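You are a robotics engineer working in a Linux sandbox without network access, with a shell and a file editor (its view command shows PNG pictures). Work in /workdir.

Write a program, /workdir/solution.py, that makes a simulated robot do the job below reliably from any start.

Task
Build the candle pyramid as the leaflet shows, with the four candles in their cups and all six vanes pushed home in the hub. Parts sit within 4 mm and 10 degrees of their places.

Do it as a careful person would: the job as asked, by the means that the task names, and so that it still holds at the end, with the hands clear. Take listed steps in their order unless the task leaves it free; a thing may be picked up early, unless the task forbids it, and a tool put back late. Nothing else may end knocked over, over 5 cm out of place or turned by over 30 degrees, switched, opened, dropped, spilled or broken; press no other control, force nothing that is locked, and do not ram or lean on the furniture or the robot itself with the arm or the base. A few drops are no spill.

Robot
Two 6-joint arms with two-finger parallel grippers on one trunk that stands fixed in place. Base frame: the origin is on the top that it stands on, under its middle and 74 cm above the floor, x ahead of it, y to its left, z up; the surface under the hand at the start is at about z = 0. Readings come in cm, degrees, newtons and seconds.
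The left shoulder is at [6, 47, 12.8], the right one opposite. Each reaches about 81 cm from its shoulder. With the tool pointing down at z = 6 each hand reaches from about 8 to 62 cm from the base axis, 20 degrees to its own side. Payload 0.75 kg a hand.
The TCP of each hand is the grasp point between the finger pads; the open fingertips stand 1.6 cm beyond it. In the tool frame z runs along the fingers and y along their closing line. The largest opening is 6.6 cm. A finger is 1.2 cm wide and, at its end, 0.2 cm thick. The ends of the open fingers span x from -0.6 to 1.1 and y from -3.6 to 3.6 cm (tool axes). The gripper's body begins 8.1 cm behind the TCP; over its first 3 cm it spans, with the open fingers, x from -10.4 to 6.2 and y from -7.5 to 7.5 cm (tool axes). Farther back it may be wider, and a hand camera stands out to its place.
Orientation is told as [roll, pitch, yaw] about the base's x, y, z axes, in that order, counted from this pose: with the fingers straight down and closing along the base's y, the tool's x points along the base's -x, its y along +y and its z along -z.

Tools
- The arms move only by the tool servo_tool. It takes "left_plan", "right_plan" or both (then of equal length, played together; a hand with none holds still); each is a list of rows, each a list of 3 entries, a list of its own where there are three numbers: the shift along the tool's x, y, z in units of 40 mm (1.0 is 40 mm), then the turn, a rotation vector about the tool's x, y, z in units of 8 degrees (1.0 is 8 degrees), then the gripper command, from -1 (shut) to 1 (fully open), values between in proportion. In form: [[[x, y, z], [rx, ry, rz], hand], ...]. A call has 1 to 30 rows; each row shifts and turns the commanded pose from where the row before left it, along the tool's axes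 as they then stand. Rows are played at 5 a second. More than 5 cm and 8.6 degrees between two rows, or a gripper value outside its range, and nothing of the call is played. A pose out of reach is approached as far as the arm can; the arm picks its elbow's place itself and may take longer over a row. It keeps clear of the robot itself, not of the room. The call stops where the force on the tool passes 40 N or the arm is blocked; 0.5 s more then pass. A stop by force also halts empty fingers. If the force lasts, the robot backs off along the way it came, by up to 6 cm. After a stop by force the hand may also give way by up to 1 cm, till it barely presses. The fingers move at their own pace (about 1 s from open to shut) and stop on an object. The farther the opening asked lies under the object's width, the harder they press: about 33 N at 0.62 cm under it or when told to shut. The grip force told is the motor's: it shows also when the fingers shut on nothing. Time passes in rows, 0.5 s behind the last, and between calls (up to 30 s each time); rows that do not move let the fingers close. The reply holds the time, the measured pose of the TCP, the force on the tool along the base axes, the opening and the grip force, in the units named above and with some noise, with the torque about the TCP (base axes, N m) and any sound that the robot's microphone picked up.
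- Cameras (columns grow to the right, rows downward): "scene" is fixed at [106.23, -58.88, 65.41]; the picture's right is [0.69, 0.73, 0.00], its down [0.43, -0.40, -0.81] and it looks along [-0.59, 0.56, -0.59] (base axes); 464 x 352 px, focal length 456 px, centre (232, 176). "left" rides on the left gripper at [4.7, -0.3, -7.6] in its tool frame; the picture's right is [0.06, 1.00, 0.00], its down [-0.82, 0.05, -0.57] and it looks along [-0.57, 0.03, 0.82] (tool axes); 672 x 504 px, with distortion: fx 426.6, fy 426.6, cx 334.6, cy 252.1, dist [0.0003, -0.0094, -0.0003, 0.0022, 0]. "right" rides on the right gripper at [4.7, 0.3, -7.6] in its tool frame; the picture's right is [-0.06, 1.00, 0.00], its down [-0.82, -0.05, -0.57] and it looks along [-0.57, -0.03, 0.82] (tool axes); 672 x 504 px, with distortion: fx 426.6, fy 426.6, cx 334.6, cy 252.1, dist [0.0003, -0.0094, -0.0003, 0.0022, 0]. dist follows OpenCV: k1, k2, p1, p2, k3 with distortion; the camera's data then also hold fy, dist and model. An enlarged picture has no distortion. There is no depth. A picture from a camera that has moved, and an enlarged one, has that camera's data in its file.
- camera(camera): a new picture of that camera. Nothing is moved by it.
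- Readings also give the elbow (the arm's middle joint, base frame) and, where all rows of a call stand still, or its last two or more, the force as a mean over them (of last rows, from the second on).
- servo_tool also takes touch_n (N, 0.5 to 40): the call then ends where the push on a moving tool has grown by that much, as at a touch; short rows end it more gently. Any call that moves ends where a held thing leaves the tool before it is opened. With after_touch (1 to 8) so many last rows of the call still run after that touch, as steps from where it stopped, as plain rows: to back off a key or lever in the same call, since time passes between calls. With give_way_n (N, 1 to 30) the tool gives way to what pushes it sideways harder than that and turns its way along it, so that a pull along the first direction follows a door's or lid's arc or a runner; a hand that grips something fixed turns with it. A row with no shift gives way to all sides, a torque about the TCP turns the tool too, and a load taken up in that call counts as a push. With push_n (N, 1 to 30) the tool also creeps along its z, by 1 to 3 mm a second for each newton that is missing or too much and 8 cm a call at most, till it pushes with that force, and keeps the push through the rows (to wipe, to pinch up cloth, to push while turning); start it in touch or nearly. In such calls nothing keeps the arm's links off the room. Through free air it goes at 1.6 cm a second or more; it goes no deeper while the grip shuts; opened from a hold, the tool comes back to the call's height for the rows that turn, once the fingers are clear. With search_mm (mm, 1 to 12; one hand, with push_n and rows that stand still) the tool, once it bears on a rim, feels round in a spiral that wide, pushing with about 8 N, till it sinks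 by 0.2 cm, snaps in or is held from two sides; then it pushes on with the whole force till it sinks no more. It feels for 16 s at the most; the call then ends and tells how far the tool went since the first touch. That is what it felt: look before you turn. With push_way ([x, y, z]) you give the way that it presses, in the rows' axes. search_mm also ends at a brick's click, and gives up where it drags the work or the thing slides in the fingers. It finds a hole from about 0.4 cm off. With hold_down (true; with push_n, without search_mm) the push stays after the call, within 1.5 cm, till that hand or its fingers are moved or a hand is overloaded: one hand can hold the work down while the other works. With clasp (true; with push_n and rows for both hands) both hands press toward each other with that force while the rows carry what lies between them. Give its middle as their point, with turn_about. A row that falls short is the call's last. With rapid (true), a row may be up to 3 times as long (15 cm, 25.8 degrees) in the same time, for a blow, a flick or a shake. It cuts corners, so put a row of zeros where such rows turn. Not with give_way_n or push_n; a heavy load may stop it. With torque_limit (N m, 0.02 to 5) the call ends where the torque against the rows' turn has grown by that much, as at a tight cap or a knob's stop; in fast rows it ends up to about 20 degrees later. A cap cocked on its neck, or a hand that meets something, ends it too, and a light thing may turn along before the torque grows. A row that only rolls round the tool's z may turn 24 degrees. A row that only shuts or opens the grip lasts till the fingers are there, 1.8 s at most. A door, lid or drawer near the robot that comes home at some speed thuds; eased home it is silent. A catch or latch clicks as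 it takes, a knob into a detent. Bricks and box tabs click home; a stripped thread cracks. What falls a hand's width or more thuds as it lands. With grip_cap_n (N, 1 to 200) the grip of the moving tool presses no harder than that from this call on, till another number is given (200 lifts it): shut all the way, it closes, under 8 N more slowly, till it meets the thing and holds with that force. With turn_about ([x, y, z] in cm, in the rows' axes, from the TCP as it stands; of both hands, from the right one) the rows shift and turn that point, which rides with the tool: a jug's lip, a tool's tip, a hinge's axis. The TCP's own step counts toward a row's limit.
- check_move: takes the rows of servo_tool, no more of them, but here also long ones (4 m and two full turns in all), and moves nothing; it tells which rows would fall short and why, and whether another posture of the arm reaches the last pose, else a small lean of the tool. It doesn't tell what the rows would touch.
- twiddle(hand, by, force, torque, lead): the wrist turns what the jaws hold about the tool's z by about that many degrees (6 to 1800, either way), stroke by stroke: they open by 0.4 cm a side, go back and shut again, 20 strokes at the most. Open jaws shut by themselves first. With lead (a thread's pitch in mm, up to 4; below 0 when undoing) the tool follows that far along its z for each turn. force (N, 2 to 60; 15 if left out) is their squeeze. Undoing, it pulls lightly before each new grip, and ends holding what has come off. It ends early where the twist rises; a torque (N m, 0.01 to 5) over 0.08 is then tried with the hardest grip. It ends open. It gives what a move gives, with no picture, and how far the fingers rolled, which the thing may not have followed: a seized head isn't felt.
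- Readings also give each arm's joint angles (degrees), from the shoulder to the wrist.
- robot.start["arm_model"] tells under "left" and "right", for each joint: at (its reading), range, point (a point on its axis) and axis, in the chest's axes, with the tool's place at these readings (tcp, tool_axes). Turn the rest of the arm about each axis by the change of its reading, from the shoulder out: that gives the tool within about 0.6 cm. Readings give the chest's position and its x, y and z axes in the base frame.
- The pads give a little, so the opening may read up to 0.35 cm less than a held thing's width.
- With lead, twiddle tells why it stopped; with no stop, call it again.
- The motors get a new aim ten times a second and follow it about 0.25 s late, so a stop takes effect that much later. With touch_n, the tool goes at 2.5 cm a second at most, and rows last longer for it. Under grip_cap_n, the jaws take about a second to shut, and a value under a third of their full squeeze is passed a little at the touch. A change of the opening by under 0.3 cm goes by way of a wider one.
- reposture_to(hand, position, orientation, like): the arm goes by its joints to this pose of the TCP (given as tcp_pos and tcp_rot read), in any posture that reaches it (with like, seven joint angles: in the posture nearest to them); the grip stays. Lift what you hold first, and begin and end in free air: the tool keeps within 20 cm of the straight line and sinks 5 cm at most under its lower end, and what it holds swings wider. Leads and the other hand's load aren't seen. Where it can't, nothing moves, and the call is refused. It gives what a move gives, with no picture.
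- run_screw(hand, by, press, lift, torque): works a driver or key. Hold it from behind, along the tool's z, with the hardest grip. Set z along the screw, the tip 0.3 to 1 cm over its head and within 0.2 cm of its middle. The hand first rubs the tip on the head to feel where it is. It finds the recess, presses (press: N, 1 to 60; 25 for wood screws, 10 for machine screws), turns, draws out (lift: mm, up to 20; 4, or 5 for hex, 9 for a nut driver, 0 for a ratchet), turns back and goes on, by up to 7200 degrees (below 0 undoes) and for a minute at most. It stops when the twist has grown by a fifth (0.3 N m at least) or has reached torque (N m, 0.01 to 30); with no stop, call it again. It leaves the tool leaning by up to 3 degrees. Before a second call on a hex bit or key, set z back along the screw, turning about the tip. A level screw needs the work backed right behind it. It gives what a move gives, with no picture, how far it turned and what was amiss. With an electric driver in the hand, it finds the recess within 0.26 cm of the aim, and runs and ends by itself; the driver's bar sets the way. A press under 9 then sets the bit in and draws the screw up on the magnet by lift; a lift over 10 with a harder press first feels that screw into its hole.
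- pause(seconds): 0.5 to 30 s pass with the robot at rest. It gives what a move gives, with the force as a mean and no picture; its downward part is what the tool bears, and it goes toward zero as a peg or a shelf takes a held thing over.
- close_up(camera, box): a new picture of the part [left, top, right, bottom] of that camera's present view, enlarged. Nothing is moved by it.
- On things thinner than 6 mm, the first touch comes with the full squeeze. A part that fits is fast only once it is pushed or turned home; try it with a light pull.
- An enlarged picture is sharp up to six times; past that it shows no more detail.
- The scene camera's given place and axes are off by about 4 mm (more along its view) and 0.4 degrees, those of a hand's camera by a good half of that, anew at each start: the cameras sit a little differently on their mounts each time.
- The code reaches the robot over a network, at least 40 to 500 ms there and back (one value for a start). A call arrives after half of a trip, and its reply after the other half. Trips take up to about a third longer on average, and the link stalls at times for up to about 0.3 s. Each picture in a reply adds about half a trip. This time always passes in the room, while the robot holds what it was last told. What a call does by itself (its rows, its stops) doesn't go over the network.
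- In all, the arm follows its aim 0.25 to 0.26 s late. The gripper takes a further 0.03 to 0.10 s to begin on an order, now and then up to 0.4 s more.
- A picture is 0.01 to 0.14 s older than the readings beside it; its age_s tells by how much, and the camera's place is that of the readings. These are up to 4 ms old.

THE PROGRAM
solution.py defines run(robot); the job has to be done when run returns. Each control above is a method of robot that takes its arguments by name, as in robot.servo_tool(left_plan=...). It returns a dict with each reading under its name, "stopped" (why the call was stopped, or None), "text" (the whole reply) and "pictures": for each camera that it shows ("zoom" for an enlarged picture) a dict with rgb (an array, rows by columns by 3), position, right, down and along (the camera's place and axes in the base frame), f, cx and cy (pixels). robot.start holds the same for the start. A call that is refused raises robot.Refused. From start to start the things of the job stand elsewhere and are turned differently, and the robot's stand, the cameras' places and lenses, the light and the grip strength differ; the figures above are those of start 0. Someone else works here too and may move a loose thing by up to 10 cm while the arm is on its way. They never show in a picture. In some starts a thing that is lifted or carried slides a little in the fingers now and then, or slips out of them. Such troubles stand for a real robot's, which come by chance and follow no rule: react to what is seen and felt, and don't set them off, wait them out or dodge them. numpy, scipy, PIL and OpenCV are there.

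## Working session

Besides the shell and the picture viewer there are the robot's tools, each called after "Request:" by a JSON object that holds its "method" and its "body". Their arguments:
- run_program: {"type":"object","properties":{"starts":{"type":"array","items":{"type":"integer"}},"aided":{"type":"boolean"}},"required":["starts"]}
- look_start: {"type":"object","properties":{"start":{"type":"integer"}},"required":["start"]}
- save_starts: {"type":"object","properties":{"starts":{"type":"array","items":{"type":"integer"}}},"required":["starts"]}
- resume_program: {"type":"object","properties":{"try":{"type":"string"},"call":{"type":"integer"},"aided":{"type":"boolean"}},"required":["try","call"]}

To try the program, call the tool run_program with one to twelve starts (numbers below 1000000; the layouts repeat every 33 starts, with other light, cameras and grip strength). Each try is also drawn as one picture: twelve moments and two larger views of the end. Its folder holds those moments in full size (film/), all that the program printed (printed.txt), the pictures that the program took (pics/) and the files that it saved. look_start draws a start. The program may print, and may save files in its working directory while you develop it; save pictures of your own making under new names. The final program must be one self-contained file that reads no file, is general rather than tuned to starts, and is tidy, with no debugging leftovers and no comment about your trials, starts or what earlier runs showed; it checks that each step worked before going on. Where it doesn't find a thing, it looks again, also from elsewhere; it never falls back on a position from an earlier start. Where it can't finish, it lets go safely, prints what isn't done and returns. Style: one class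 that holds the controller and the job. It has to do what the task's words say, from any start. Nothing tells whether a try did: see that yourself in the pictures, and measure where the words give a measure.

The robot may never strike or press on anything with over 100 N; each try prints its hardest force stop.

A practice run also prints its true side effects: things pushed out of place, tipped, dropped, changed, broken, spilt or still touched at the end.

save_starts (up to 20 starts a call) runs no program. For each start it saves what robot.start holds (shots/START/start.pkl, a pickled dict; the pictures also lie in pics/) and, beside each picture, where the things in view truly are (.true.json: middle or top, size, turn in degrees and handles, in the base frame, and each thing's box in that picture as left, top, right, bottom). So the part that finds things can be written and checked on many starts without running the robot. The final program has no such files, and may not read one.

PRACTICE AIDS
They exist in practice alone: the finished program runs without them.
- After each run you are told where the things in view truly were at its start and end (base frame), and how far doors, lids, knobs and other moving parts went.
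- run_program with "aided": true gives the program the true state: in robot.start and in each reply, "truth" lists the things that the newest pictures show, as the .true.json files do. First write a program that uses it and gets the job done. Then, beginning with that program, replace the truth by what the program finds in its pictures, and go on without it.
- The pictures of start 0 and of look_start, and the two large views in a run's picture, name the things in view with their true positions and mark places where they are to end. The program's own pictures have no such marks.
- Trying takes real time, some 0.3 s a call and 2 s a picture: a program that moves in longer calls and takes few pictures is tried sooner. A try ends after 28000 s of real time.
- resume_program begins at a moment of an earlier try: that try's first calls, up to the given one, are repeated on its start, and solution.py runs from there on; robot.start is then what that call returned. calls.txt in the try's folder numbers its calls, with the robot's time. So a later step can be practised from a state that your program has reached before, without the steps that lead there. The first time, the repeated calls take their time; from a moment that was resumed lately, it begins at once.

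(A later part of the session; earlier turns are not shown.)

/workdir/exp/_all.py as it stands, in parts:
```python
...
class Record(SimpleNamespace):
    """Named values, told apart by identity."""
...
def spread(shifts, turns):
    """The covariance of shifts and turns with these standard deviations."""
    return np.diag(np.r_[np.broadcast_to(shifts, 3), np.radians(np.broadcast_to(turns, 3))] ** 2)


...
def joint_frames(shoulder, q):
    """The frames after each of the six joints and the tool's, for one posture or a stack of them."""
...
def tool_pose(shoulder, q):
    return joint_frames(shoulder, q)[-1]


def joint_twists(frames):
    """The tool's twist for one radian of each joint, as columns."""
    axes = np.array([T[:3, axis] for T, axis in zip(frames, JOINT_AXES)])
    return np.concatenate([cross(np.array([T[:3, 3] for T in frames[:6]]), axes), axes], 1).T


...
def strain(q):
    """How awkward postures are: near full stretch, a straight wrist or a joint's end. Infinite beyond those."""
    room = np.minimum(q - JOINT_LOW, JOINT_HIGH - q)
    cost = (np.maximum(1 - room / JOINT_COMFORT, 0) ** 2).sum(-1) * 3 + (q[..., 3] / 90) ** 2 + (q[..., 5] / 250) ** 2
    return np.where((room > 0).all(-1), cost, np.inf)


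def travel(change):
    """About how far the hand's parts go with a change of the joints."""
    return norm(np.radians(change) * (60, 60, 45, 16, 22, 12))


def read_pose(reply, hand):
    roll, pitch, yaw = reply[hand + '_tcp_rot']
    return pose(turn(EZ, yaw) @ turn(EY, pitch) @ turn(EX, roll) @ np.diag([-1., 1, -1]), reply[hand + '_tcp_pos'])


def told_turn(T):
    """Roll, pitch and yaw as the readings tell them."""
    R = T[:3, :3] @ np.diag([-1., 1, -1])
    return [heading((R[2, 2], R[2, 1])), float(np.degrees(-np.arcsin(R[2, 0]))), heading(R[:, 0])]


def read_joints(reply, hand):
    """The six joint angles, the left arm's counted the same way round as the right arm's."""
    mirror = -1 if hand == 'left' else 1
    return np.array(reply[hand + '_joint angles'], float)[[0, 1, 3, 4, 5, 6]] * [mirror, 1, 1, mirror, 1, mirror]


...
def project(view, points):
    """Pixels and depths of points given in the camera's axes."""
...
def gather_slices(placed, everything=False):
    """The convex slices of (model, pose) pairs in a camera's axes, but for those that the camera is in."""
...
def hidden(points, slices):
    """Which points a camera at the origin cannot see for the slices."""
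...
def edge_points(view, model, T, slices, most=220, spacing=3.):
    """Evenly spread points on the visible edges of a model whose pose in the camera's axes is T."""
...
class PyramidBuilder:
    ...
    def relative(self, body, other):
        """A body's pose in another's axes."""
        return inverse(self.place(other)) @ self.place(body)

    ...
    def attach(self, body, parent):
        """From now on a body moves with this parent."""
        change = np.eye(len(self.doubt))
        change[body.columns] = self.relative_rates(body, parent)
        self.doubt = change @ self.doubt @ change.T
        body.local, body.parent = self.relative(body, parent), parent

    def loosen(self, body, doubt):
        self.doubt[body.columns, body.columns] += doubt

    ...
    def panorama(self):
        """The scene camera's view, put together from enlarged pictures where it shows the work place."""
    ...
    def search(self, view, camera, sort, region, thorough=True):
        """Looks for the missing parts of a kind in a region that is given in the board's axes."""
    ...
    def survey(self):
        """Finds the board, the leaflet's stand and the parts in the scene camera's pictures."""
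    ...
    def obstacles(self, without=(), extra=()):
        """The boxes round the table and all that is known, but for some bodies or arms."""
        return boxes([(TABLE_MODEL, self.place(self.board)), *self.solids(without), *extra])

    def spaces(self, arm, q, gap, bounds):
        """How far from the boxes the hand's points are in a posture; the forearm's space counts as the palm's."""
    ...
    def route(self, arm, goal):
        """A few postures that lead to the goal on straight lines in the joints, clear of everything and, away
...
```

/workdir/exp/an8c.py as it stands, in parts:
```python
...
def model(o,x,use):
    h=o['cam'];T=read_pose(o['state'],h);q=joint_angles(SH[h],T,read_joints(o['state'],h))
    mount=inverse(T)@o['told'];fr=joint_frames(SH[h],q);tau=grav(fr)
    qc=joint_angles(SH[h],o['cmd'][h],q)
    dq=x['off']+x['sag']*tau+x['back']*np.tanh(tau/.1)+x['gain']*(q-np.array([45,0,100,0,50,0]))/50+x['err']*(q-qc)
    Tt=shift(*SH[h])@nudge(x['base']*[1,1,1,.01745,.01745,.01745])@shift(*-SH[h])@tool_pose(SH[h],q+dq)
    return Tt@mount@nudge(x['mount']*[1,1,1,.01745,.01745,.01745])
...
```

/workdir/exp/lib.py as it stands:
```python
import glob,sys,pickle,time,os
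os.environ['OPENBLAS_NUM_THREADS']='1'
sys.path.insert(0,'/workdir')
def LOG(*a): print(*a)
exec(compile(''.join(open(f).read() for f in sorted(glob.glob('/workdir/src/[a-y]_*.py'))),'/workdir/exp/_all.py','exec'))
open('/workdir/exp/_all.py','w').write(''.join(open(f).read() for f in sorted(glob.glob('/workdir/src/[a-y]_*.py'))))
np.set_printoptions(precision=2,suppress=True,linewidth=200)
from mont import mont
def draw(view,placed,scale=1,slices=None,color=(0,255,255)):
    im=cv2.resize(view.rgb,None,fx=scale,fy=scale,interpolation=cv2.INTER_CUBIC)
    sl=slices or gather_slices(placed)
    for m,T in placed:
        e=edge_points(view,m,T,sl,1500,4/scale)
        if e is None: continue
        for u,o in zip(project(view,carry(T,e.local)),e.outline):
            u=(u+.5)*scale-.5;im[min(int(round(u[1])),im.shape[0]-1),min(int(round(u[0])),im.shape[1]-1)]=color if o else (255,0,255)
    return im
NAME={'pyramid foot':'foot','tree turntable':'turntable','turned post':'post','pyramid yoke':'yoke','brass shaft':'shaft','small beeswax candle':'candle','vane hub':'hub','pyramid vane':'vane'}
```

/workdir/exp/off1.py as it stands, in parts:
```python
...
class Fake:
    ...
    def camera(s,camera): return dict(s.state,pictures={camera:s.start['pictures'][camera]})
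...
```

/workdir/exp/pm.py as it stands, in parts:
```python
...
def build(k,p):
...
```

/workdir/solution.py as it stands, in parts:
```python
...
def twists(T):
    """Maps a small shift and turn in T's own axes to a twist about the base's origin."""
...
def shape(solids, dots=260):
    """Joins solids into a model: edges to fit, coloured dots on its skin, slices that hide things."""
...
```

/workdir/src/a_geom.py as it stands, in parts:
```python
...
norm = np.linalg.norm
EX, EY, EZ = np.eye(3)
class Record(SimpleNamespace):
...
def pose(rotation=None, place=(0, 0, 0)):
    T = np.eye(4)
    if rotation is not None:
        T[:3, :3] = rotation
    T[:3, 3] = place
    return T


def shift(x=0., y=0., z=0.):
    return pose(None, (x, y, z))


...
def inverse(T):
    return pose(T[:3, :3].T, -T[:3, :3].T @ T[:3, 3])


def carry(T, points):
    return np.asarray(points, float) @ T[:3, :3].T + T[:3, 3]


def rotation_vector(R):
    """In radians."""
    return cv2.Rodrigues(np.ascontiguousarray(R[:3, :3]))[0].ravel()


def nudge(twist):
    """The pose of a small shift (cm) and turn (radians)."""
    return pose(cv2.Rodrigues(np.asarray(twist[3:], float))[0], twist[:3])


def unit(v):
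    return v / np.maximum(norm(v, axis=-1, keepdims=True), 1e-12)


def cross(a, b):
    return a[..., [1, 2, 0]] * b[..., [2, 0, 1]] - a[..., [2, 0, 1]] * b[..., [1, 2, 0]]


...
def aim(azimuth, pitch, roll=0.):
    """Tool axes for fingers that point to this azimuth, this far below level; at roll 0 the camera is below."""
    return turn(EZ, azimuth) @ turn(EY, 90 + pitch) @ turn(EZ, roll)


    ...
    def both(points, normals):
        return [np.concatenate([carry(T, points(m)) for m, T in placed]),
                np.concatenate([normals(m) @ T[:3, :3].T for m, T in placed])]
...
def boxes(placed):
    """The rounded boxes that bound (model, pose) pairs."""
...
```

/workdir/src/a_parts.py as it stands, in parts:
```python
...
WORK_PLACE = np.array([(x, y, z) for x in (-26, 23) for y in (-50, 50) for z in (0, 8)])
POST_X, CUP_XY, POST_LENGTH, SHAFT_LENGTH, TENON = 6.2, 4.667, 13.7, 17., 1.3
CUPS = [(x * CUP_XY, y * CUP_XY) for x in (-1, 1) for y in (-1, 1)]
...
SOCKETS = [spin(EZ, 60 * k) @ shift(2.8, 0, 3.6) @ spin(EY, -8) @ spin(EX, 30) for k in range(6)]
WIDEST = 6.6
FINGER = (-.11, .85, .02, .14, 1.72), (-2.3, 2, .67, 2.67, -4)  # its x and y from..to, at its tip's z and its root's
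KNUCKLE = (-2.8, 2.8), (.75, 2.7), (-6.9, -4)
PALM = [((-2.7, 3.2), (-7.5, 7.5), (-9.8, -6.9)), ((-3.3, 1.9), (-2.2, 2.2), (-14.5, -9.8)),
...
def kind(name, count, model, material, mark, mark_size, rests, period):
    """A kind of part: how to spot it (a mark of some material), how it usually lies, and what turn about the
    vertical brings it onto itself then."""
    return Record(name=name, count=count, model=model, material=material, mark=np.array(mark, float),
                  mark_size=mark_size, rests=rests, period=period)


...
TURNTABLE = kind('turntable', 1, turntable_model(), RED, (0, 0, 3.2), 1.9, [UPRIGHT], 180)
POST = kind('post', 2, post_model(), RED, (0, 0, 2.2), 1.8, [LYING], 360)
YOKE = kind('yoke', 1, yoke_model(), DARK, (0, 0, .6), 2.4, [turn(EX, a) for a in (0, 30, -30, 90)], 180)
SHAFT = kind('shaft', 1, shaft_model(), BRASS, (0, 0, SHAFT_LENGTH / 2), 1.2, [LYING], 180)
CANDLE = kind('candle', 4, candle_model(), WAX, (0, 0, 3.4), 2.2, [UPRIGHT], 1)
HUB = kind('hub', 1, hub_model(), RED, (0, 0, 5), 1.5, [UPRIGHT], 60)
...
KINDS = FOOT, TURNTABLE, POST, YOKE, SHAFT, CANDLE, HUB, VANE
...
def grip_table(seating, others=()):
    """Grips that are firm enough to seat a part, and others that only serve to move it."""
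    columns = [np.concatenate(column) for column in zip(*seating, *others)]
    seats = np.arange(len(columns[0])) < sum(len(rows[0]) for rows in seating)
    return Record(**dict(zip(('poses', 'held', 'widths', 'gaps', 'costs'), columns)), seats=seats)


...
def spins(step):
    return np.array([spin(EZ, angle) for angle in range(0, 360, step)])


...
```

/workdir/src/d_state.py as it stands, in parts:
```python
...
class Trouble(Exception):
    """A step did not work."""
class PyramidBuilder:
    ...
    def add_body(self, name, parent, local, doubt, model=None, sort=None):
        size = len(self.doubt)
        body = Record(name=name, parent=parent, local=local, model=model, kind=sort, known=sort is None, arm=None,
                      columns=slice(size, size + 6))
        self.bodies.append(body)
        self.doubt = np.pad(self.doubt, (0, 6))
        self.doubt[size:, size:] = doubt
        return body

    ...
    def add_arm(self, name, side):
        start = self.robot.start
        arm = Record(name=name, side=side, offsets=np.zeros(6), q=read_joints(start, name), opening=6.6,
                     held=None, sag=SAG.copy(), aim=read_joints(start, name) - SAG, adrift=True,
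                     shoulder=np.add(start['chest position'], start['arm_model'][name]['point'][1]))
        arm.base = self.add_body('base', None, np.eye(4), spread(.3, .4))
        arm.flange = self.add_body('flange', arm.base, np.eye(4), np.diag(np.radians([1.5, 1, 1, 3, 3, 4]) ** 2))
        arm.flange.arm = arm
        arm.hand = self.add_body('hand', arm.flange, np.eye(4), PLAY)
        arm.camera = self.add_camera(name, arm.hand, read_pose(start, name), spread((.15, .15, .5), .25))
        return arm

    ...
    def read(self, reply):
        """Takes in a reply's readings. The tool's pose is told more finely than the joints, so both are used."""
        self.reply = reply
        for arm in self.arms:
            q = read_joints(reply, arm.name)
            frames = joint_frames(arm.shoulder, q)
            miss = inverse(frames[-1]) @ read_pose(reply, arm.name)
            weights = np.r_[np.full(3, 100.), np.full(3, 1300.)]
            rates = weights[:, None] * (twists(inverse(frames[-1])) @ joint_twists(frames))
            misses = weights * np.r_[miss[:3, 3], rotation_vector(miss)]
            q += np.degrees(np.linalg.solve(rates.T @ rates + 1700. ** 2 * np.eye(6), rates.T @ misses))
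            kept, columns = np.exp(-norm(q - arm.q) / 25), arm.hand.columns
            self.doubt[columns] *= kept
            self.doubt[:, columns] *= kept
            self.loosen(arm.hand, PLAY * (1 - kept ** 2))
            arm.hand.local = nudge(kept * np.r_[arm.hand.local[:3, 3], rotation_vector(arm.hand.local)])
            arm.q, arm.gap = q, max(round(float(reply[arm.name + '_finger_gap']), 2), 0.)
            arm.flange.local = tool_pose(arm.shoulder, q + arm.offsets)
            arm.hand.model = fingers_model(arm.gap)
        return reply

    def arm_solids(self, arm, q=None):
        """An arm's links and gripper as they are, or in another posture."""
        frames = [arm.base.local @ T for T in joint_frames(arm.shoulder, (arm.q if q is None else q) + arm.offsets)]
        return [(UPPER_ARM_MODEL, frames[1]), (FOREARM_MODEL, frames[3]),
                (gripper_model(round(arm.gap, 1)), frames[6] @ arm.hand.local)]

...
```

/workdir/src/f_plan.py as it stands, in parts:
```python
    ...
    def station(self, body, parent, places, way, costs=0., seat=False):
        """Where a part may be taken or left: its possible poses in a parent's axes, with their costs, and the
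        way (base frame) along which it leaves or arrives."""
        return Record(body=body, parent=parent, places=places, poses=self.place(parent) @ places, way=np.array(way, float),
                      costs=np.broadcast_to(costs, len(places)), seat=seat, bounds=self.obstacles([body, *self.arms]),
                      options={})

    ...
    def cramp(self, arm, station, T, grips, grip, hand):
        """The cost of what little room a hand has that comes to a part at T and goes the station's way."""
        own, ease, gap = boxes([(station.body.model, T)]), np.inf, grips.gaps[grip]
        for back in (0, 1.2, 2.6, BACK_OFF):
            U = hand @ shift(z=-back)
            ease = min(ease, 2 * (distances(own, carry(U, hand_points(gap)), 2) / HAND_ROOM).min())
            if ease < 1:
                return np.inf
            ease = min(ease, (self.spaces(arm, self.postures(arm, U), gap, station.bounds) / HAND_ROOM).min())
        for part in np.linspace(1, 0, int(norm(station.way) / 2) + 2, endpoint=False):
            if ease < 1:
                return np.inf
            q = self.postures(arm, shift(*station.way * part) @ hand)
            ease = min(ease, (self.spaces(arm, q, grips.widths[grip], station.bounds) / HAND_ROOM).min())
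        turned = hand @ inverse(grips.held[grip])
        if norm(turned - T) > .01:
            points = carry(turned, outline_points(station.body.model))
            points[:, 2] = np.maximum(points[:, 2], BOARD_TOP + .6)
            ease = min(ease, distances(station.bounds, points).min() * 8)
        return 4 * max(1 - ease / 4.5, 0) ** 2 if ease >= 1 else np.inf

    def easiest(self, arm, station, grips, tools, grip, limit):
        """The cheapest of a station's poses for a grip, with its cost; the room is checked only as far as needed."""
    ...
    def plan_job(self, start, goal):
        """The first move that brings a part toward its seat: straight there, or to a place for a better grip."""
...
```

View /workdir/start0/pics/000_scene.png

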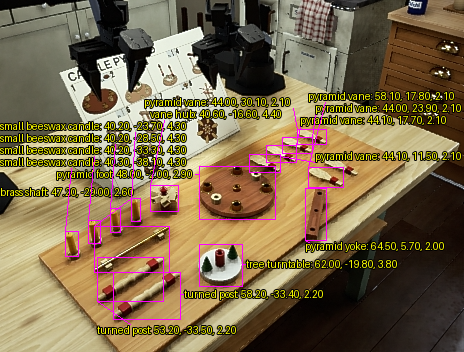

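```bash
cd /workdir; cat exp/base2.py | head -120; ls exp runs; cat tr.py; cat exp/reach.py; cat mont.py
```

```text
import pickle,time
def rpy(R):
    R=R@np.diag([-1.,1,-1]);return [float(np.degrees(np.arctan2(R[2,1],R[2,2]))),float(np.degrees(-np.arcsin(R[2,0]))),heading(R[:,0])]
SH={'left':np.array([6,47,12.8]),'right':np.array([6,-47,12.8])}
CAM={'left':np.array([4.7,-.3,-7.6]),'right':np.array([4.7,.3,-7.6])}
def look(P,az,pitch,dist,roll=0):
    R=aim(az,pitch,roll);d=R@np.array([-.4,0,.917])
    return pose(R,np.array(P)-d*dist-R@CAM['right'])
class Bot:
    def __init__(s,robot):
        s.r=robot;s.last=robot.start;s.cmd={h:read_pose(robot.start,h) for h in SH};s.g={'left':1,'right':1};s.log=[];s.moves=[]
        s.q={h:joint_angles(SH[h],s.cmd[h],read_joints(s.last,h)) for h in SH}
    def row(s,h,B):
        D=inverse(s.cmd[h])@B;s.cmd[h]=B.copy();s.q[h]=joint_angles(SH[h],B,s.q[h])
        return [(D[:3,3]/4).tolist(),(np.degrees(rotation_vector(D))/8).tolist(),s.g[h]]
    def play(s,h,qs,tag='',**k):
        rows=[s.row(h,tool_pose(SH[h],q)) for q in qs]
        for i in range(0,len(rows),30):
            s.last=s.r.servo_tool(**{h+'_plan':rows[i:i+30]},**k)
            if s.last['stopped']: print('STOP',s.last['stopped'])
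        s.moves.append(dict(h=h,qs=np.array(qs),tag=tag,state={k:v for k,v in s.last.items() if k not in('pictures','truth')}))
    def goq(s,h,q,tag=''):
        q0=s.q[h].copy();n=1
        while True:
            Ts=[tool_pose(SH[h],q0+(q-q0)*k/n) for k in range(n+1)]
            if all(norm((inverse(a)@b)[:3,3])<4 and np.degrees(norm(rotation_vector(inverse(a)@b)))<7.5 for a,b in zip(Ts,Ts[1:])) and np.abs(q-q0).max()/n<10: break
            n+=1
        s.play(h,[q0+(q-q0)*k/n for k in range(1,n+1)],tag)
    def go(s,h,T,tag=''):
        q=joint_angles(SH[h],T)
        if q is None or (q<JOINT_LOW+3).any() or (q>JOINT_HIGH-3).any(): print('unreachable',q);return False
        s.goq(h,q,tag);return True
    def rep(s,h,T):
        s.last=s.r.reposture_to(hand=h,position=T[:3,3].tolist(),orientation=rpy(T[:3,:3]));s.cmd[h]=T.copy();s.q[h]=joint_angles(SH[h],T,read_joints(s.last,h))
    def grip(s,h,g,**k):
        s.g[h]=g;s.last=s.r.servo_tool(**{h+'_plan':[[[0,0,0],[0,0,0],g]]},**k);return s.last
    def err(s,h): return np.round(joint_angles(SH[h],read_pose(s.last,h),s.q[h])-s.q[h],2)
    def shot(s,c,box=None,tag=''):
        r=s.r.camera(camera=c) if box is None else s.r.close_up(camera=c,box=[float(b) for b in box])
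        p=r['pictures'][c if box is None else 'zoom']
        s.log.append(dict(cam=c,tag=tag,pic=p,truth=r.get('truth'),move=len(s.moves),state={k:v for k,v in s.last.items() if k not in('pictures','text')},cmd={h:T.copy() for h,T in s.cmd.items()}))
        return p
    def zoom(s,c,p,P,k,tag=''):
        v=np.array(P)-p['position'];z=v@p['along'];u=p['cx']+p['f']*(v@p['right'])/z;w=p['cy']+p['f']*(v@p['down'])/z
        H,W=p['rgb'].shape[:2];a=W/k/2;b=H/k/2;u=np.clip(u,a,W-a);w=np.clip(w,b,H-b)
        return s.shot(c,[u-a,w-b,u+a,w+b],tag)
    def save(s): pickle.dump(s.log,open('log.pkl','wb'));pickle.dump(s.moves,open('moves.pkl','wb'))
exp:
P.json
_all.py
an8.py
an8b.py
an8c.py
an8d.py
an8e.py
an8f.py
base.py
base2.py
c_shim.py
cal.pkl
chk1.py
col.py
col2.py
conv.py
d3.py
dims.py
dims2.py
e1.py
e2.py
e3.py
e4.py
fing.pkl
fing.py
lib.py
mos.py
obs.pkl
off1.py
off2.py
pm.py
reach.py
rect.py
scenecal.pkl
t.py
t1.py

runs:
003_start2
004_start0
005_start0
006_start0
006_start10
006_start5
007_start0
007_start10
007_start21
007_start5
008_start0
008_start10
008_start5
009_start100
009_start101
009_start104
009_start107
009_start113
009_start123
009_start125
009_start129
import json,pickle,sys
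def truth(i):
    out=[]
    for c in ('scene','left','right'):
        for t in json.load(open(f'shots/{i}/pics/000_{c}.true.json'))['things']:
            if not any(o['name']==t['name'] and o['centre']==t['centre'] for o in out): out.append(t)
    return out
if __name__=='__main__':
  for i in range(40):
    T=truth(i); d=pickle.load(open(f'shots/{i}/start.pkl','rb'))
    s=f'{i:2d} '
    for n in ('pyramid foot','vane hub','tree turntable','pyramid yoke','brass shaft'):
        for t in T:
            if t['name']==n: s+=f"{n.split()[-1][:4]} {t['centre']} y{t['yaw']:.0f} t{t['tilt']} | "
    print(s)
  for i in range(40):
    T=truth(i); d=pickle.load(open(f'shots/{i}/start.pkl','rb'))
    s=f'{i:2d} '
    for n in ('turned post','small beeswax candle','pyramid vane'):
        s+=n.split()[-1]+' '
        for t in T:
            if t['name']==n: s+=f"{t['centre'][0]},{t['centre'][1]}/{t['yaw']:.0f} "
    print(s, set(t['name'] for t in T)-{'pyramid foot','vane hub','tree turntable','pyramid yoke','brass shaft','turned post','small beeswax candle','pyramid vane'})
  for i in range(40):
    d=pickle.load(open(f'shots/{i}/start.pkl','rb'))
    print(i,d['left_tcp_pos'],d['right_tcp_pos'],d['chest position'],d['arm_model']['left']['point'][1],d['scene']['position'],d['scene']['f'],d['left']['f'],d['left']['dist'],d['left']['rgb'].shape)
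from lib import *
from tr import truth
os.chdir('/workdir')
class R: pass
def setup(i):
    r=R();r.start=pickle.load(open(f'shots/{i}/start.pkl','rb'));b=PyramidBuilder(r);T=truth(i)
    by=[t for t in T if 'candle' in t['name']][0]['yaw']-90;by=wrap(by,180)
    S=np.array([t for t in T if 'shaft' in t['name']][0]['centre'])
    b.board.local=shift(S[0],S[1])@spin(EZ,by)@shift(4.15,27.1);B=inverse(b.board.local)
    b.stand.local=shift(b.board.local[0,3]-21,b.board.local[1,3]*0)
    for sort in KINDS:
        ps=[]
        if sort.name in STORES: ps=STORES[sort.name]
        else:
            for t in T:
                if NAME.get(t['name'])==sort.name:
                    c=np.array(t['centre'],float)
                    Rm=turn(EZ,t['yaw']+90) if sort is VANE else turn(EZ,t['yaw'])@turn(EX,t['tilt'])
                    P=B@pose(Rm,c-Rm@sort.model.middle);low=carry(P,sort.model.corners);P[2,3]+=max(0,(ground_under(low)-low[:,2]).max())
                    ps.append(P)
        for p,P in zip(b.missing(sort),ps): b.put(p,b.board,P,PLAY)
    return b

if __name__=='__main__':
  only=os.environ.get('K')
  for i in map(int,sys.argv[1:]):
    b=setup(i);F=b.parts[0];out=f'{i:2d} ';t0=time.time()
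    seats=[(TURNTABLE,shift(z=2.6),2.5)]+[(POST,shift(x,0,1.7),3) for x in(-POST_X,POST_X)]+[(YOKE,shift(z=14.1),3),(SHAFT,shift(z=1.7),15)]+[(CANDLE,shift(x,y,1.7),3) for x,y in CUPS]+[(HUB,shift(z=16.5),4)]
    used=[]
    for sort,seat,h in seats:
        body=[p for p in b.parts if p.kind is sort and p not in used][0];used.append(body)
        if not only or sort.name in only:
            t1=time.time()
            st=b.station(body,body,sort.alike,(0,0,3));go=b.station(body,F,seat@(sort.alike if sort in(YOKE,CANDLE) else spins(10)),(0,0,h),seat=True)
            p=b.plan_job(st,go)
            if not p: out+=f'[{sort.name} NONE] '
            else:
                out+=f'{sort.name[:2]}{p.arm.name[0].upper()}{p.cost:.0f}'+(f'>{p.then.arm.name[0].upper()}{p.then.cost:.0f}' if p.goal is not go else '')
                if sort is YOKE: out+=f"(skew{np.degrees(norm(rotation_vector(inverse(sort.grips.poses[p.grip])@sort.grips.held[p.grip]))):.0f} x{carry(sort.grips.held[p.grip],(.3,0,.7))[0]:.0f} w{sort.grips.widths[p.grip]})"
                out+=(f'[{time.time()-t1:.0f}s]' if time.time()-t1>8 else '')+' '
        b.put(body,F,seat,PLAY)
    print(out,f'{time.time()-t0:.0f}s',flush=True)
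import sys
from PIL import Image
def mont(files,out='m.png',cols=3,scale=1):
    ims=[Image.open(f) if isinstance(f,str) else Image.fromarray(f) for f in files]
    if scale!=1: ims=[i.resize((int(i.width*scale),int(i.height*scale)),Image.LANCZOS) for i in ims]
    w=max(i.width for i in ims);h=max(i.height for i in ims);cols=min(cols,len(ims))
    W=Image.new('RGB',(w*cols,h*((len(ims)+cols-1)//cols)))
    for k,i in enumerate(ims): W.paste(i,((k%cols)*w,(k//cols)*h))
    W.save(out)
if __name__=='__main__': mont(sys.argv[3:],cols=int(sys.argv[1]),scale=float(sys.argv[2]))
```

```bash
cd /workdir; cat > src/g_move.py <<'EOF'

    # ------------------------------------------------------------ moving

    def rows(self, arm, aims):
        """The servo's rows that take an arm's command through these postures."""
        rows = []
        for q in aims:
            whole = offset(*tool_pose(arm.shoulder, np.array([arm.aim, q])))
            count = int(max(norm(whole[:3]) / 4.2, np.degrees(norm(whole[3:])) / 7.5)) + 1
            poses = tool_pose(arm.shoulder, np.linspace(arm.aim, q, count + 1))
            for step in map(offset, poses, poses[1:]):
                rows.append([(step[:3] / 4).tolist(), (np.degrees(step[3:]) / 8).tolist(), 2 * arm.opening / WIDEST - 1])
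            arm.aim = q
        return rows

    def play(self, aims, **options):
        """Commands one arm or both through their postures."""
        plans = {arm: self.rows(arm, aims[arm]) for arm in aims}
        count = max(map(len, plans.values()))
        for arm, rows in plans.items():
            rows += self.rows(arm, [arm.aim] * (count - len(rows)))
        for first in range(0, count, 30):
            reply = self.read(self.robot.servo_tool(
                **{arm.name + '_plan': rows[first:first + 30] for arm, rows in plans.items()}, **options))
            if reply['stopped']:
                for arm in plans:
                    arm.aim, arm.adrift = arm.q - arm.sag, True
                raise Trouble(f'a move was stopped: {reply["stopped"]}')

    def anchor(self, arm, q):
        """Moves an arm a little, through free air, so that its command is known exactly again."""
        T = tool_pose(arm.shoulder, q - arm.sag)
        self.read(self.robot.reposture_to(hand=arm.name, position=T[:3, 3].tolist(), orientation=told_turn(T),
                                          like=self.reply[arm.name + '_joint angles']))
        arm.aim, arm.adrift = q - arm.sag, False

    def follow(self, arm, postures, free=True):
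        """Takes the joints through some postures: each is commanded ahead by its sag and its friction. Where a
        move through free air ends tells more about both."""
        aims, reached, way, before = [arm.aim], arm.q, np.zeros(6), arm.q
        for q in postures:
            moves = np.abs(q - reached) > .025
            way, reached = np.where(moves, np.sign(q - reached), way), np.where(moves, q, reached)
            aims.append(np.where(moves, q - arm.sag + arm.friction * way, aims[-1]))
        self.play({arm: aims[1:]})
        if free:
            miss, far = (arm.q - reached) * np.abs(way), travel(arm.q - before) > 3
            arm.sag += miss * (.8 if far else .5)
            arm.friction = np.clip(arm.friction - miss * way * (.1 if far else .4), .4 * FRICTION, 1.8 * FRICTION)

    def go(self, arm, goal):
        """Takes an arm to a posture by a clear way; the other arm is parked if it is too near."""
        if not np.isfinite(goal).all():
            raise Trouble(f'the {arm.name} arm cannot reach that far')
        if arm.adrift:
            self.anchor(arm, arm.q)
        path, postures = [arm.q] + self.route(arm, goal), []
        for a, b in zip(path, path[1:]):
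            steps = np.linspace(0, 1, int(travel(b - a) / 2.7) + 4)[1:, None]
            postures += list(a + (b - a) * (steps - .12 * np.sin(2 * np.pi * steps)))
        self.follow(arm, postures)

    def slide(self, arm, T, step=.8, free=True):
        """Takes the hand to a pose on a straight line."""
        start = self.place(arm.hand)
        whole = offset(start, T)
        parts = np.linspace(0, 1, int(max(norm(whole[:3]), 12 * norm(whole[3:])) / step) + 2)[1:]
        postures = self.postures(arm, np.array([start @ nudge(whole * part) for part in parts]))
        if not (np.abs(np.diff(postures, axis=0, prepend=[arm.q])) < 25).all():
            raise Trouble(f'the {arm.name} arm cannot go straight there')
        self.follow(arm, postures, free)

    def settle(self, arm, T, points, within):
        """Takes the hand to a pose, till these of its points are no farther off than within."""
        for _ in range(5):
            if norm(carry(self.place(arm.hand), points) - carry(T, points), axis=1).max() < within:
                break
            self.slide(arm, T)

    def press(self, pushes):
        """Lets hands bear on what they touch, each with a force through a point, and eases off again."""
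        aims = {}
        for arm, (force, point) in pushes.items():
            torques = np.r_[force, cross(point, force)] @ joint_twists(joint_frames(arm.shoulder, arm.q)) / 100
            lead = np.degrees(torques / STIFFNESS)
            full = arm.q - arm.sag + lead + arm.friction * np.clip(lead / FRICTION, -1, 1)
            aims[arm] = [*np.linspace(arm.aim, full, 6)[1:], full]
        self.play(aims)
        self.play({arm: np.linspace(arm.aim, arm.q - arm.sag, 4)[1:] for arm in pushes})

    def set_fingers(self, arm, opening, force=200):
        arm.opening = opening
        self.play({arm: [arm.aim]}, grip_cap_n=force)

    def park(self, arm):
        goal = self.postures(arm, pose(aim(-20 * arm.side, 80), (28, 36 * arm.side, 30)))
        if travel(goal - arm.q) > 4:
            self.go(arm, goal)

    def reach(self, arm, poses):
        """Takes the hand to the first of some poses that it is going to work at, with the other arm out of the way."""
        other, postures = self.other(arm), self.postures(arm, np.array(poses))
        bounds = boxes(self.arm_solids(other))
        if np.isfinite(postures).all() and min(self.spaces(arm, q, WIDEST, bounds).min() for q in postures) < 3:
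            self.park(other)
        self.go(arm, postures[0])

    def viewpoints(self, arm, spots, subjects, doubt, way=EZ):
        """Postures in which an arm's camera shows some spots, the best first: those with a free view that leaves
        the least of a doubt about their place across a way."""
        middle, eye = spots.mean(0), arm.camera.local[:3, 3]
        spots = np.concatenate([spots + 1.2 * side for side in (*np.eye(3), *-np.eye(3))])
        hands = np.array([pose(aim(azimuth, slope + 17), middle - aim(azimuth, slope)[:, 2] * distance) @ shift(*-eye)
                          for azimuth in range(-135, 136, 15) for slope in (10, 22, 35, 50) for distance in (27, 34, 42)])
        postures = self.postures(arm, hands)
        solids, bounds = self.solids([arm, *subjects]), self.obstacles([arm])
        across, rated = np.eye(3) - np.outer(way, way), []
        for q, hand, cost in zip(postures, hands, strain(postures)):
            if cost < 3 and hand[2, 3] > 12:
                place = carry(hand, eye)
                ray = unit(middle - place)
                shown = 1 - hidden(spots - place, gather_slices([(model, shift(*-place) @ T) for model, T in solids])).mean()
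                left = np.linalg.inv(np.linalg.inv(doubt) + shown ** 2 * (np.eye(3) - .99 * np.outer(ray, ray)) / .025 ** 2)
                rated.append((np.sqrt(np.trace(across @ left)) * 50 + 3 * (1 - shown) + cost / 3 + travel(q - arm.q) / 80, q))
        for _, q in sorted(rated, key=lambda pair: pair[0]):
            if self.spaces(arm, q, WIDEST, bounds).min() >= 3:
                yield q
EOF
python3 - <<'EOF'
import re
p='src/a_geom.py';s=open(p).read()
s=s.replace('''def unit(v):''','''def offset(A, B):
    """The nudge that leads from one pose to another."""
    step = inverse(A) @ B
    return np.r_[step[:3, 3], rotation_vector(step)]


def unit(v):''')
open(p,'w').write(s)
p='src/d_state.py';s=open(p).read()
s=s.replace("held=None, sag=SAG.copy(), aim=","held=None, sag=SAG.copy(), friction=FRICTION, aim=")
s=s.replace("known=sort is None, arm=None,","known=sort is None, arm=None,\n                      seat=None,")
s=s.replace('''            miss = inverse(frames[-1]) @ read_pose(reply, arm.name)
''','')
s=s.replace("misses = weights * np.r_[miss[:3, 3], rotation_vector(miss)]","misses = weights * offset(frames[-1], read_pose(reply, arm.name))")
s=s.replace("nudge(kept * np.r_[arm.hand.local[:3, 3], rotation_vector(arm.hand.local)])","nudge(kept * offset(np.eye(4), arm.hand.local))")
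open(p,'w').write(s)
EOF
python3 - <<'EOF'
import pickle
L=pickle.load(open('/workdir/runs/008_start0/moves.pkl','rb'))
print(L[3]['state']['text']); print(list(L[3]['state'].keys()))
d=pickle.load(open('/workdir/shots/0/start.pkl','rb'));print(d['arm_model']['right']['range'])
L=pickle.load(open('/workdir/runs/009_start100/log.pkl','rb'));print(L[0]['truth'][:3])
EOF
head -20 runs/008_start0/calls.txt | cut -c1-200; ls runs/008_start0
```

```text
t: 17.5
left_tcp_pos: [38.09, 31.9, 27.2]
left_tcp_rot: [-0.2, -13.6, -24.8]
left_contact_force: [3.5, -1.2, 0.8]
left_moment: [0.1, 0.06, 0.05]
left_finger_gap: 6.59
left_finger_force: 0.0
left_joint angles: [25.1, -9.4, 0.0, 93.2, 0.1, 82.7, 0.2]
left_elbow: [7.05, 46.52, 43.37]
right_tcp_pos: [51.07, -13.37, 18.66]
right_tcp_rot: [-18.4, -9.7, 138.6]
right_contact_force: [-8.5, -6.1, -2.1]
right_moment: [-0.15, 0.08, 0.03]
right_finger_gap: 6.6
right_finger_force: 0.1
right_joint angles: [31.8, 32.2, 0.0, 53.4, 14.4, 79.5, -106.1]
right_elbow: [23.94, -35.85, 34.9]
right joints allow a turn about the tool's z of: [280.0, -60.0]
chest position: [-0.01, -0.0, 12.79]
chest axes: [[1.0, 0.0, 0.0], [0.0, 1.0, 0.0], [0.0, 0.0, 1.0]]
['stopped', 'text', 't', 'left_tcp_pos', 'left_tcp_rot', 'left_contact_force', 'left_moment', 'left_finger_gap', 'left_finger_force', 'left_joint angles', 'left_elbow', 'right_tcp_pos', 'right_tcp_rot', 'right_contact_force', 'right_moment', 'right_finger_gap', 'right_finger_force', 'right_joint angles', 'right_elbow', "right joints allow a turn about the tool's z of", 'chest position', 'chest axes']
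[[-175.0, 175.0], [-104.0, 70.0], [0.0, 0.0], [2.0, 178.0], [-175.0, 175.0], [-105.0, 126.0], [-175.0, 175.0]]
[{'name': 'pyramid foot', 'centre': [51.7, 5.3, 2.9], 'size': [17.3, 17.3, 3.0], 'yaw': 6.0, 'tilt': 0, 'foot_top_z': [1.4, 4.4]}, {'name': 'tree turntable', 'centre': [59.1, -11.5, 3.8], 'size': [8.0, 8.0, 4.8], 'yaw': 90.0, 'tilt': 0, 'foot_top_z': [1.4, 6.2]}, {'name': 'turned post', 'centre': [53.6, -27.0, 2.2], 'size': [1.6, 1.6, 13.7], 'yaw': 78.0, 'tilt': 90, 'foot_top_z': [1.4, 3.0]}]
1 1.9 s reposture_to
2 3.4 s reposture_to
3 3.8 s camera
4 4.1 s close_up
5 8.1 s servo_tool
6 8.3 s camera
7 10.8 s servo_tool
8 11.1 s camera
9 13.3 s servo_tool
10 13.6 s camera
11 17.5 s servo_tool
12 17.7 s camera
13 19.6 s servo_tool
14 19.8 s camera
15 21.7 s servo_tool
16 21.9 s camera
17 28.5 s servo_tool
18 28.8 s camera
19 34.3 s servo_tool
20 34.5 s camera
calls.txt
film
film.png
log.pkl
moves.pkl
pics
printed.txt
solution.py
```

```bash
cd /workdir; cat > src/h_job.py <<'EOF'

    # ------------------------------------------------------------ handling a part

    def confirm(self, body, cameras):
        """Looks whether a loose part is where it is thought to be, and round about if it is not."""
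        axes = twists(inverse(self.place(body)) @ shift(*carry(self.place(body), body.model.middle)))
        self.loosen(body, axes @ spread((.25, .25, .02), (.3, .3, 2.5)) @ axes.T)
        seen = [self.look(camera, [body])[0] for camera in cameras]
        if True not in seen:
            body.known = False
        return body.known

    def take(self, plan):
        """Picks a part up as planned. False if it is no longer where the plan has it."""
        arm, body = plan.arm, plan.start.body
        grips, planned = body.kind.grips, self.place(body)
        tool, held = (plan.start.places[plan.first] @ poses[plan.grip] for poses in (grips.poses, grips.held))
        arm.opening = grips.gaps[plan.grip]
        self.reach(arm, [planned @ tool @ shift(z=-back) for back in (BACK_OFF, 0)])
        if not self.confirm(body, (arm.camera, self.scene)):
            return False
        hand = self.place(body) @ tool
        moved = offset(planned @ tool, hand)
        if norm(moved[:3]) > 1 or norm(moved[3:]) > .17:
            return False
        tips = np.array([(.4, 0, 1.7)])
        self.settle(arm, hand @ shift(z=-BACK_OFF), tips, .3)
        self.slide(arm, hand)
        self.settle(arm, hand, tips, .1)
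        self.set_fingers(arm, 0, GRIP_FORCE.get(body.name, 200))
        LOG('gripped', body.name, arm.gap, grips.widths[plan.grip], self.reply[arm.name + '_finger_force'])
        axes = twists(held)
        self.put(body, arm.hand, inverse(held), axes @ spread((.2, .03, .2), (2, 4, 2)) @ axes.T)
        arm.held, arm.release = body, grips.gaps[plan.grip]
        self.slide(arm, shift(*plan.start.way) @ self.place(arm.hand))
        self.look(arm.camera, [body])
        return True

    def let_go(self, arm, parent):
        """Opens the fingers, leaves the part to a parent, and draws the hand back."""
        body, arm.held = arm.held, None
        self.attach(body, parent)
        self.loosen(body, spread(.12, 2))
        self.set_fingers(arm, arm.release)
        self.slide(arm, self.place(arm.hand) @ shift(z=-BACK_OFF))

    def best_place(self, arm, station):
        """Which of a station's poses suits the part as it lies in the hand; None if none does."""
        held = inverse(arm.held.local)[None]
        grips = Record(held=held, gaps=[arm.release], widths=[arm.gap], least=0)
        k, cost = self.easiest(arm, station, grips, held, 0, 30)
        return k if cost < 30 else None

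    def put_down(self, arm, station):
        body, T = arm.held, station.poses[self.best_place(arm, station)]
        self.reach(arm, [shift(z=height) @ T @ inverse(body.local) for height in (3, 0)])
        self.look(arm.camera, [body])
        self.look(self.scene, [body])
        self.slide(arm, shift(z=.5) @ T @ inverse(body.local))
        self.slide(arm, shift(z=-.25) @ T @ inverse(body.local), .3, free=False)
        self.let_go(arm, self.board)

    def home(self, seat):
        """Where a seat's part belongs, going by the parts that carry it."""
        foot, *_ = (self.place(body) for body in self.parts)
        return self.place(seat.parent) @ seat.local

    def watch(self, arm, seat, spots, afresh):
        """Looks at a held part and its seat from several sides."""
        body, helper = arm.held, self.other(arm)
        bodies = [*seat.partners, body]
        points = np.concatenate([carry(self.place(body), body.model.corners), spots + 2, spots - 2])
        seen = [self.look(camera, bodies, points) for camera in (arm.camera, self.scene)]
        for count in range(3):
            rates = np.c_[np.eye(3), -cross(spots.mean(0), np.eye(3)).T] @ (self.rates(body) - self.rates(seat.partners[0]))
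            doubt = rates @ self.doubt @ rates.T
            LOG('doubt', np.sqrt(np.diag(doubt)))
            if count and np.trace(doubt[:2, :2]) < .045 ** 2:
                break
            if count or afresh:
                q = next(self.viewpoints(helper, spots, bodies, doubt), helper.q)
                if travel(q - helper.q) > 4:
                    self.go(helper, q)
            seen.append(self.look(helper.camera, bodies, points))
        return seen

    def insert(self, arm, seat, station):
        body = arm.held
        spin_ = station.places[self.best_place(arm, station)]
        spin_ = inverse(self.home(seat)) @ self.place(station.parent) @ spin_
        way = unit(station.way)

        def hand(height):
            return shift(*way * height) @ self.home(seat) @ spin_ @ inverse(body.local)

        def tips():
            return carry(body.local @ inverse(spin_), seat.tips)

        def miss():
            return (carry(self.place(arm.hand), tips()) - carry(self.home(seat), seat.tips))

        self.reach(arm, [hand(norm(station.way)), hand(0)])
        axes = twists(inverse(body.local))
        self.loosen(body, axes @ spread((.2, .01, .2), (.3, 3, .3)) @ axes.T)
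        self.loosen(seat.partners[0], spread((.1, .1, 0), (0, 0, .5)))
        self.watch(arm, seat, carry(self.place(arm.hand), tips()), True)
        for stage in seat.stages:
            self.slide(arm, hand(stage + .35))
            for _ in range(3):
                self.settle(arm, hand(stage + .35), tips(), .06)
                self.loosen(body, axes @ spread((.03, .01, .03), (.1, .3, .1)) @ axes.T)
                self.watch(arm, seat, carry(self.place(arm.hand), tips()), False)
                LOG('miss', miss())
                if norm(cross(miss(), way), axis=1).max() < .07:
                    break
        self.slide(arm, hand(-.1), .3, free=False)
        LOG('down', miss(), self.reply[arm.name + '_contact_force'])
        for force in seat.forces:
            self.press({arm: (-way * force, carry(self.place(arm.hand), tips()).mean(0))})
            LOG('pressed', force, miss(), self.reply[arm.name + '_contact_force'])
        self.loosen(body, axes @ spread((.2, .01, .2), (.3, 3, .3)) @ axes.T)
        self.watch(arm, seat, carry(self.place(arm.hand), tips()), False)
        LOG('in', miss())
        self.let_go(arm, seat.parent)
        for camera in (self.scene, self.other(arm).camera):
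            self.look(camera, [*seat.partners, body])
        body.seat = seat
        LOG('left', offset(self.home(seat) @ spin_, self.place(body)))

    def fill(self, seat):
        for _ in range(4):
            body = min((body for body in self.parts if body.kind is seat.kind and body.known and not body.seat),
                       key=lambda body: self.place(body)[1, 3])
            start = self.station(body, body, seat.kind.alike, (0, 0, 3))
            goal = self.station(body, None, self.home(seat) @ seat.turns, (0, 0, seat.stages[0] + 1.5), seat=True)
            plan = self.plan_job(start, goal)
            LOG('plan', body.name, plan.arm.name, plan.cost, plan.goal is goal)
            if self.take(plan):
                if plan.goal is goal:
                    return self.insert(plan.arm, seat, goal)
                self.put_down(plan.arm, plan.goal)
            elif not body.known:
                self.search(self.panorama(), self.scene, seat.kind, WORK_PLACE)

    def start_up(self):
        for arm in self.arms:
            T = self.place(arm.hand)
            self.anchor(arm, self.postures(arm, shift(z=max(32 - T[2, 3], 0)) @ T))
        for arm in self.arms:
            self.park(arm)
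        self.survey()
        foot = self.parts[0]
        for arm in self.arms:
            for count in range(2):
                if count:
                    self.go(arm, next(self.viewpoints(arm, self.place(foot)[None, :3, 3], [foot], np.eye(3))))
                view = self.picture(arm.camera)
                for body in [arm.hand] + [body for body in self.parts if body.known]:
                    self.track(view, arm.camera, body)

    def plan_seats(self):
        foot, turntable, *posts, yoke, shaft = self.parts[:6]

        def seat(sort, local, stages, forces, partners=(foot,), turns=spins(10), tips=((0, 0, 0),)):
            return Record(kind=sort, parent=foot, local=local, stages=stages, forces=forces, partners=partners, turns=turns,
                          tips=np.array(tips, float), done=False)

        def far_first(places):
            return sorted(places, key=lambda T: -norm((self.place(foot) @ T)[:3, 3] - self.right.shoulder))

        self.seats = [seat(TURNTABLE, shift(z=2.6), [.3], [])]
        self.seats += [seat(POST, T, [1.3], [4, 10, 18]) for T in far_first([shift(x, 0, 1.7) for x in (-POST_X, POST_X)])]
        self.seats += [seat(YOKE, shift(z=14.1), [1.3], [4, 10, 18], posts, YOKE.alike, [(-POST_X, 0, 0), (POST_X, 0, 0)]),
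                       seat(SHAFT, shift(z=1.7), [13.6, 5.3], [4], (yoke, turntable, foot))]
        self.seats += [seat(CANDLE, T, [1.3], [4, 10], turns=CANDLE.alike) for T in far_first([shift(x, y, 1.7) for x, y in CUPS])]
        self.seats += [seat(HUB, shift(z=16.5), [2.2], [4, 10], (shaft, yoke))]
EOF
python3 - <<'EOF'
p='/workdir/src/f_plan.py';s=open(p).read()
s=s.replace('''            if ease < 1:
                return np.inf''','''            if ease < grips.least:
                return np.inf''')
s=s.replace("if ease >= 1 else np.inf","if ease >= grips.least else np.inf")
open(p,'w').write(s)
p='/workdir/src/a_parts.py';s=open(p).read()
s=s.replace("columns)), seats=seats)","columns)), seats=seats, least=1)")
s=s.replace("WIDEST = 6.6\n","WIDEST = 6.6\nGRIP_FORCE = {'candle': 14}\n")
open(p,'w').write(s)
EOF
cat > exp/dev.py <<'EOF'


# ================================================================ DEV HARNESS
import io, pickle, time, os, sys, traceback, re
np.set_printoptions(precision=2, suppress=True, linewidth=220)
NAME={'pyramid foot':'foot','tree turntable':'turntable','turned post':'post','pyramid yoke':'yoke','brass shaft':'shaft','small beeswax candle':'candle','vane hub':'hub','pyramid vane':'vane'}
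_S = Record(calls=0, t=0., out=None, pics=0, truth=None, t0=time.time())
def LOG(*a):
    if _S.out is None: _S.out = open('log.txt', 'a')
    a = [np.round(x, 2) if isinstance(x, (float, np.floating)) else x for x in a]
    print(f'[{_S.calls} {_S.t:.0f}s]', *[str(x).replace('\n', '') for x in a], file=_S.out, flush=True)
def draw(view, placed, slices, scale=1, colors=None):
    im = cv2.resize(view.rgb, None, fx=scale, fy=scale, interpolation=cv2.INTER_CUBIC)
    for k, (m, T) in enumerate(placed):
        e = edge_points(view, m, T, slices, 1500, 4 / scale)
        if e is None: continue
        for u in project(view, carry(T, e.local)):
            u = (u + .5) * scale - .5
            im[min(int(round(u[1])), im.shape[0] - 1), min(int(round(u[0])), im.shape[1] - 1)] = colors[k] if colors else (0, 255, 255)
    return im
class Spy:
    def __init__(s, robot): s.r = robot; s.start = robot.start; s.Refused = robot.Refused
    def __getattr__(s, name):
        def call(**k):
            r = getattr(s.r, name)(**k); _S.calls += 1; _S.t = r.get('t', _S.t)
            if r.get('truth'): _S.truth = r['truth']
            extra = [l for l in r['text'].split('\n') if l.strip() and not re.match(r'(t:|left_|right_|chest|(left|right) joints allow|Picture|picture)', l)]
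            if name not in ('camera', 'close_up') and (extra or r['stopped']): LOG('TEXT', name, r['stopped'], ' | '.join(extra)[:400])
            return r
        return call
def _globals():
    g = {}
    for k in KINDS:
        g['k' + k.name] = k; g['m' + k.name] = k.model
    return g
class _P(pickle.Pickler):
    def persistent_id(s, o):
        if isinstance(o, Spy): return 'robot'
        if isinstance(o, Record):
            for n, v in _globals().items():
                if v is o: return n
def checkpoint(b, tag):
    d = dict(b.__dict__); d['reply'] = None
    with open(f'ck_{_S.calls:04d}_{tag}.pkl', 'wb') as f: _P(f).dump(d)
def restore(path, robot):
    class U(pickle.Unpickler):
        def persistent_load(s, n): return robot if n == 'robot' else _globals()[n]
    b = Dev.__new__(Dev); b.__dict__.update(U(open(path, 'rb')).load())
    return b
class Dev(PyramidBuilder):
    def picture(self, camera, points=None):
        self.flush()
        v = super().picture(camera, points); _S.view = v, camera, [], _S.calls
        return v
    def flush(self):
        if getattr(_S, 'view', None) and _S.view[2]:
            v, c, L, n = _S.view; os.makedirs('ov', exist_ok=True)
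            eye = inverse(self.place(c))
            if _S.calls == n:
                sl = gather_slices([(m, eye @ T) for m, T in self.solids()])
                sl0 = gather_slices([(m, eye @ T) for m, T in self.solids([a for a in self.arms if a.camera is c])])
                im = draw(v, [(b.model, self.relative(b, c)) for b, _, _ in L], sl0, 1, [{True: (0, 255, 255), False: (255, 0, 0), None: (255, 255, 0)}[r] for _, r, _ in L])
                cv2.imwrite(f'ov/{n:04d}_{c.name}.jpg', im[..., ::-1], [1, 93])
            LOG('  look', c.name, f'f{v.f:.0f}', ' '.join(t for *_, t in L))
        _S.view = None
    def try_fit(self, view, camera, body):
        _S.fit = r = super().try_fit(view, camera, body)
        return r
    def track(self, view, camera, body, *a, **k):
        ok = super().track(view, camera, body, *a, **k); r = _S.fit
        if getattr(_S, 'view', None) and r is not None:
            _S.view[2].append((body, ok, f"{body.name}:{ {True:'+',False:'-',None:'?'}[ok]}{r.score:.2f}/z{norm(r.z):.1f}/s{r.share:.1f}"))
        return ok
    def look(self, *a, **k):
        r = super().look(*a, **k); self.flush(); return r
    def play(self, *a, **k):
        self.flush(); return super().play(*a, **k)
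    def follow(self, arm, postures, *a, **k):
        q0 = arm.q
        super().follow(arm, postures, *a, **k)
        if VERBOSE: LOG('  move', arm.name[0], len(postures), 'dq', np.round(postures[-1] - q0, 1), 'err', arm.q - postures[-1], 'tip', (tool_pose(arm.shoulder, arm.q) - tool_pose(arm.shoulder, postures[-1]))[:3, 3])
    def compare(self, bodies=None):
        if not _S.truth: return
        out = ''
        for b in bodies or self.parts:
            c = carry(self.place(b), b.model.middle); ts = [t for t in _S.truth if NAME.get(t['name']) == b.name]
            if ts and b.known:
                t = min(ts, key=lambda t: norm(c - t['centre'])); out += f"{b.name} {t['centre']} t{t['tilt']} d{np.round(c - t['centre'], 2)} | "
        LOG('TRUTH', out)
    def watch(self, arm, seat, *a, **k):
        r = super().watch(arm, seat, *a, **k); self.compare([*seat.partners, arm.held]); return r
def start(robot):
    spy = Spy(robot); LOG('start')
    if robot.start['t'] > .5:
        path = open('/workdir/resume.txt').read().strip(); b = restore(path, spy); _S.calls = int(os.path.basename(path)[3:7])
        b.read(robot.start)
    else:
        b = Dev(spy)
    return b
VERBOSE = True
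EOF
cat > exp/run1.py <<'EOF'
def run(robot):
    b = start(robot)
    try:
        if not hasattr(b, 'seats'):
            b.start_up(); b.flush(); b.compare(); b.plan_seats(); checkpoint(b, 'up')
            for a in b.arms: LOG(a.name, a.offsets, a.sag, a.friction)
        for n, seat in enumerate(b.seats[:3]):
            if not seat.done:
                b.fill(seat); seat.done = True; b.compare(); checkpoint(b, seat.kind.name)
                LOG('cpu', time.process_time(), 'real', time.time() - _S.t0)
    except Exception:
        LOG(traceback.format_exc().replace('\n', ' // ')[-900:]); print('FAILED')
EOF
cat > build.sh <<'EOF'
#!/bin/bash
# build.sh RUNFILE : dev build
cd /workdir; (echo "import os; os.environ['OPENBLAS_NUM_THREADS']='1'"; cat src/[a-y]_*.py exp/dev.py $1) > solution.py; python3 -m py_compile solution.py && echo built
EOF
chmod +x build.sh; ./build.sh exp/run1.py
```

```text
built
```

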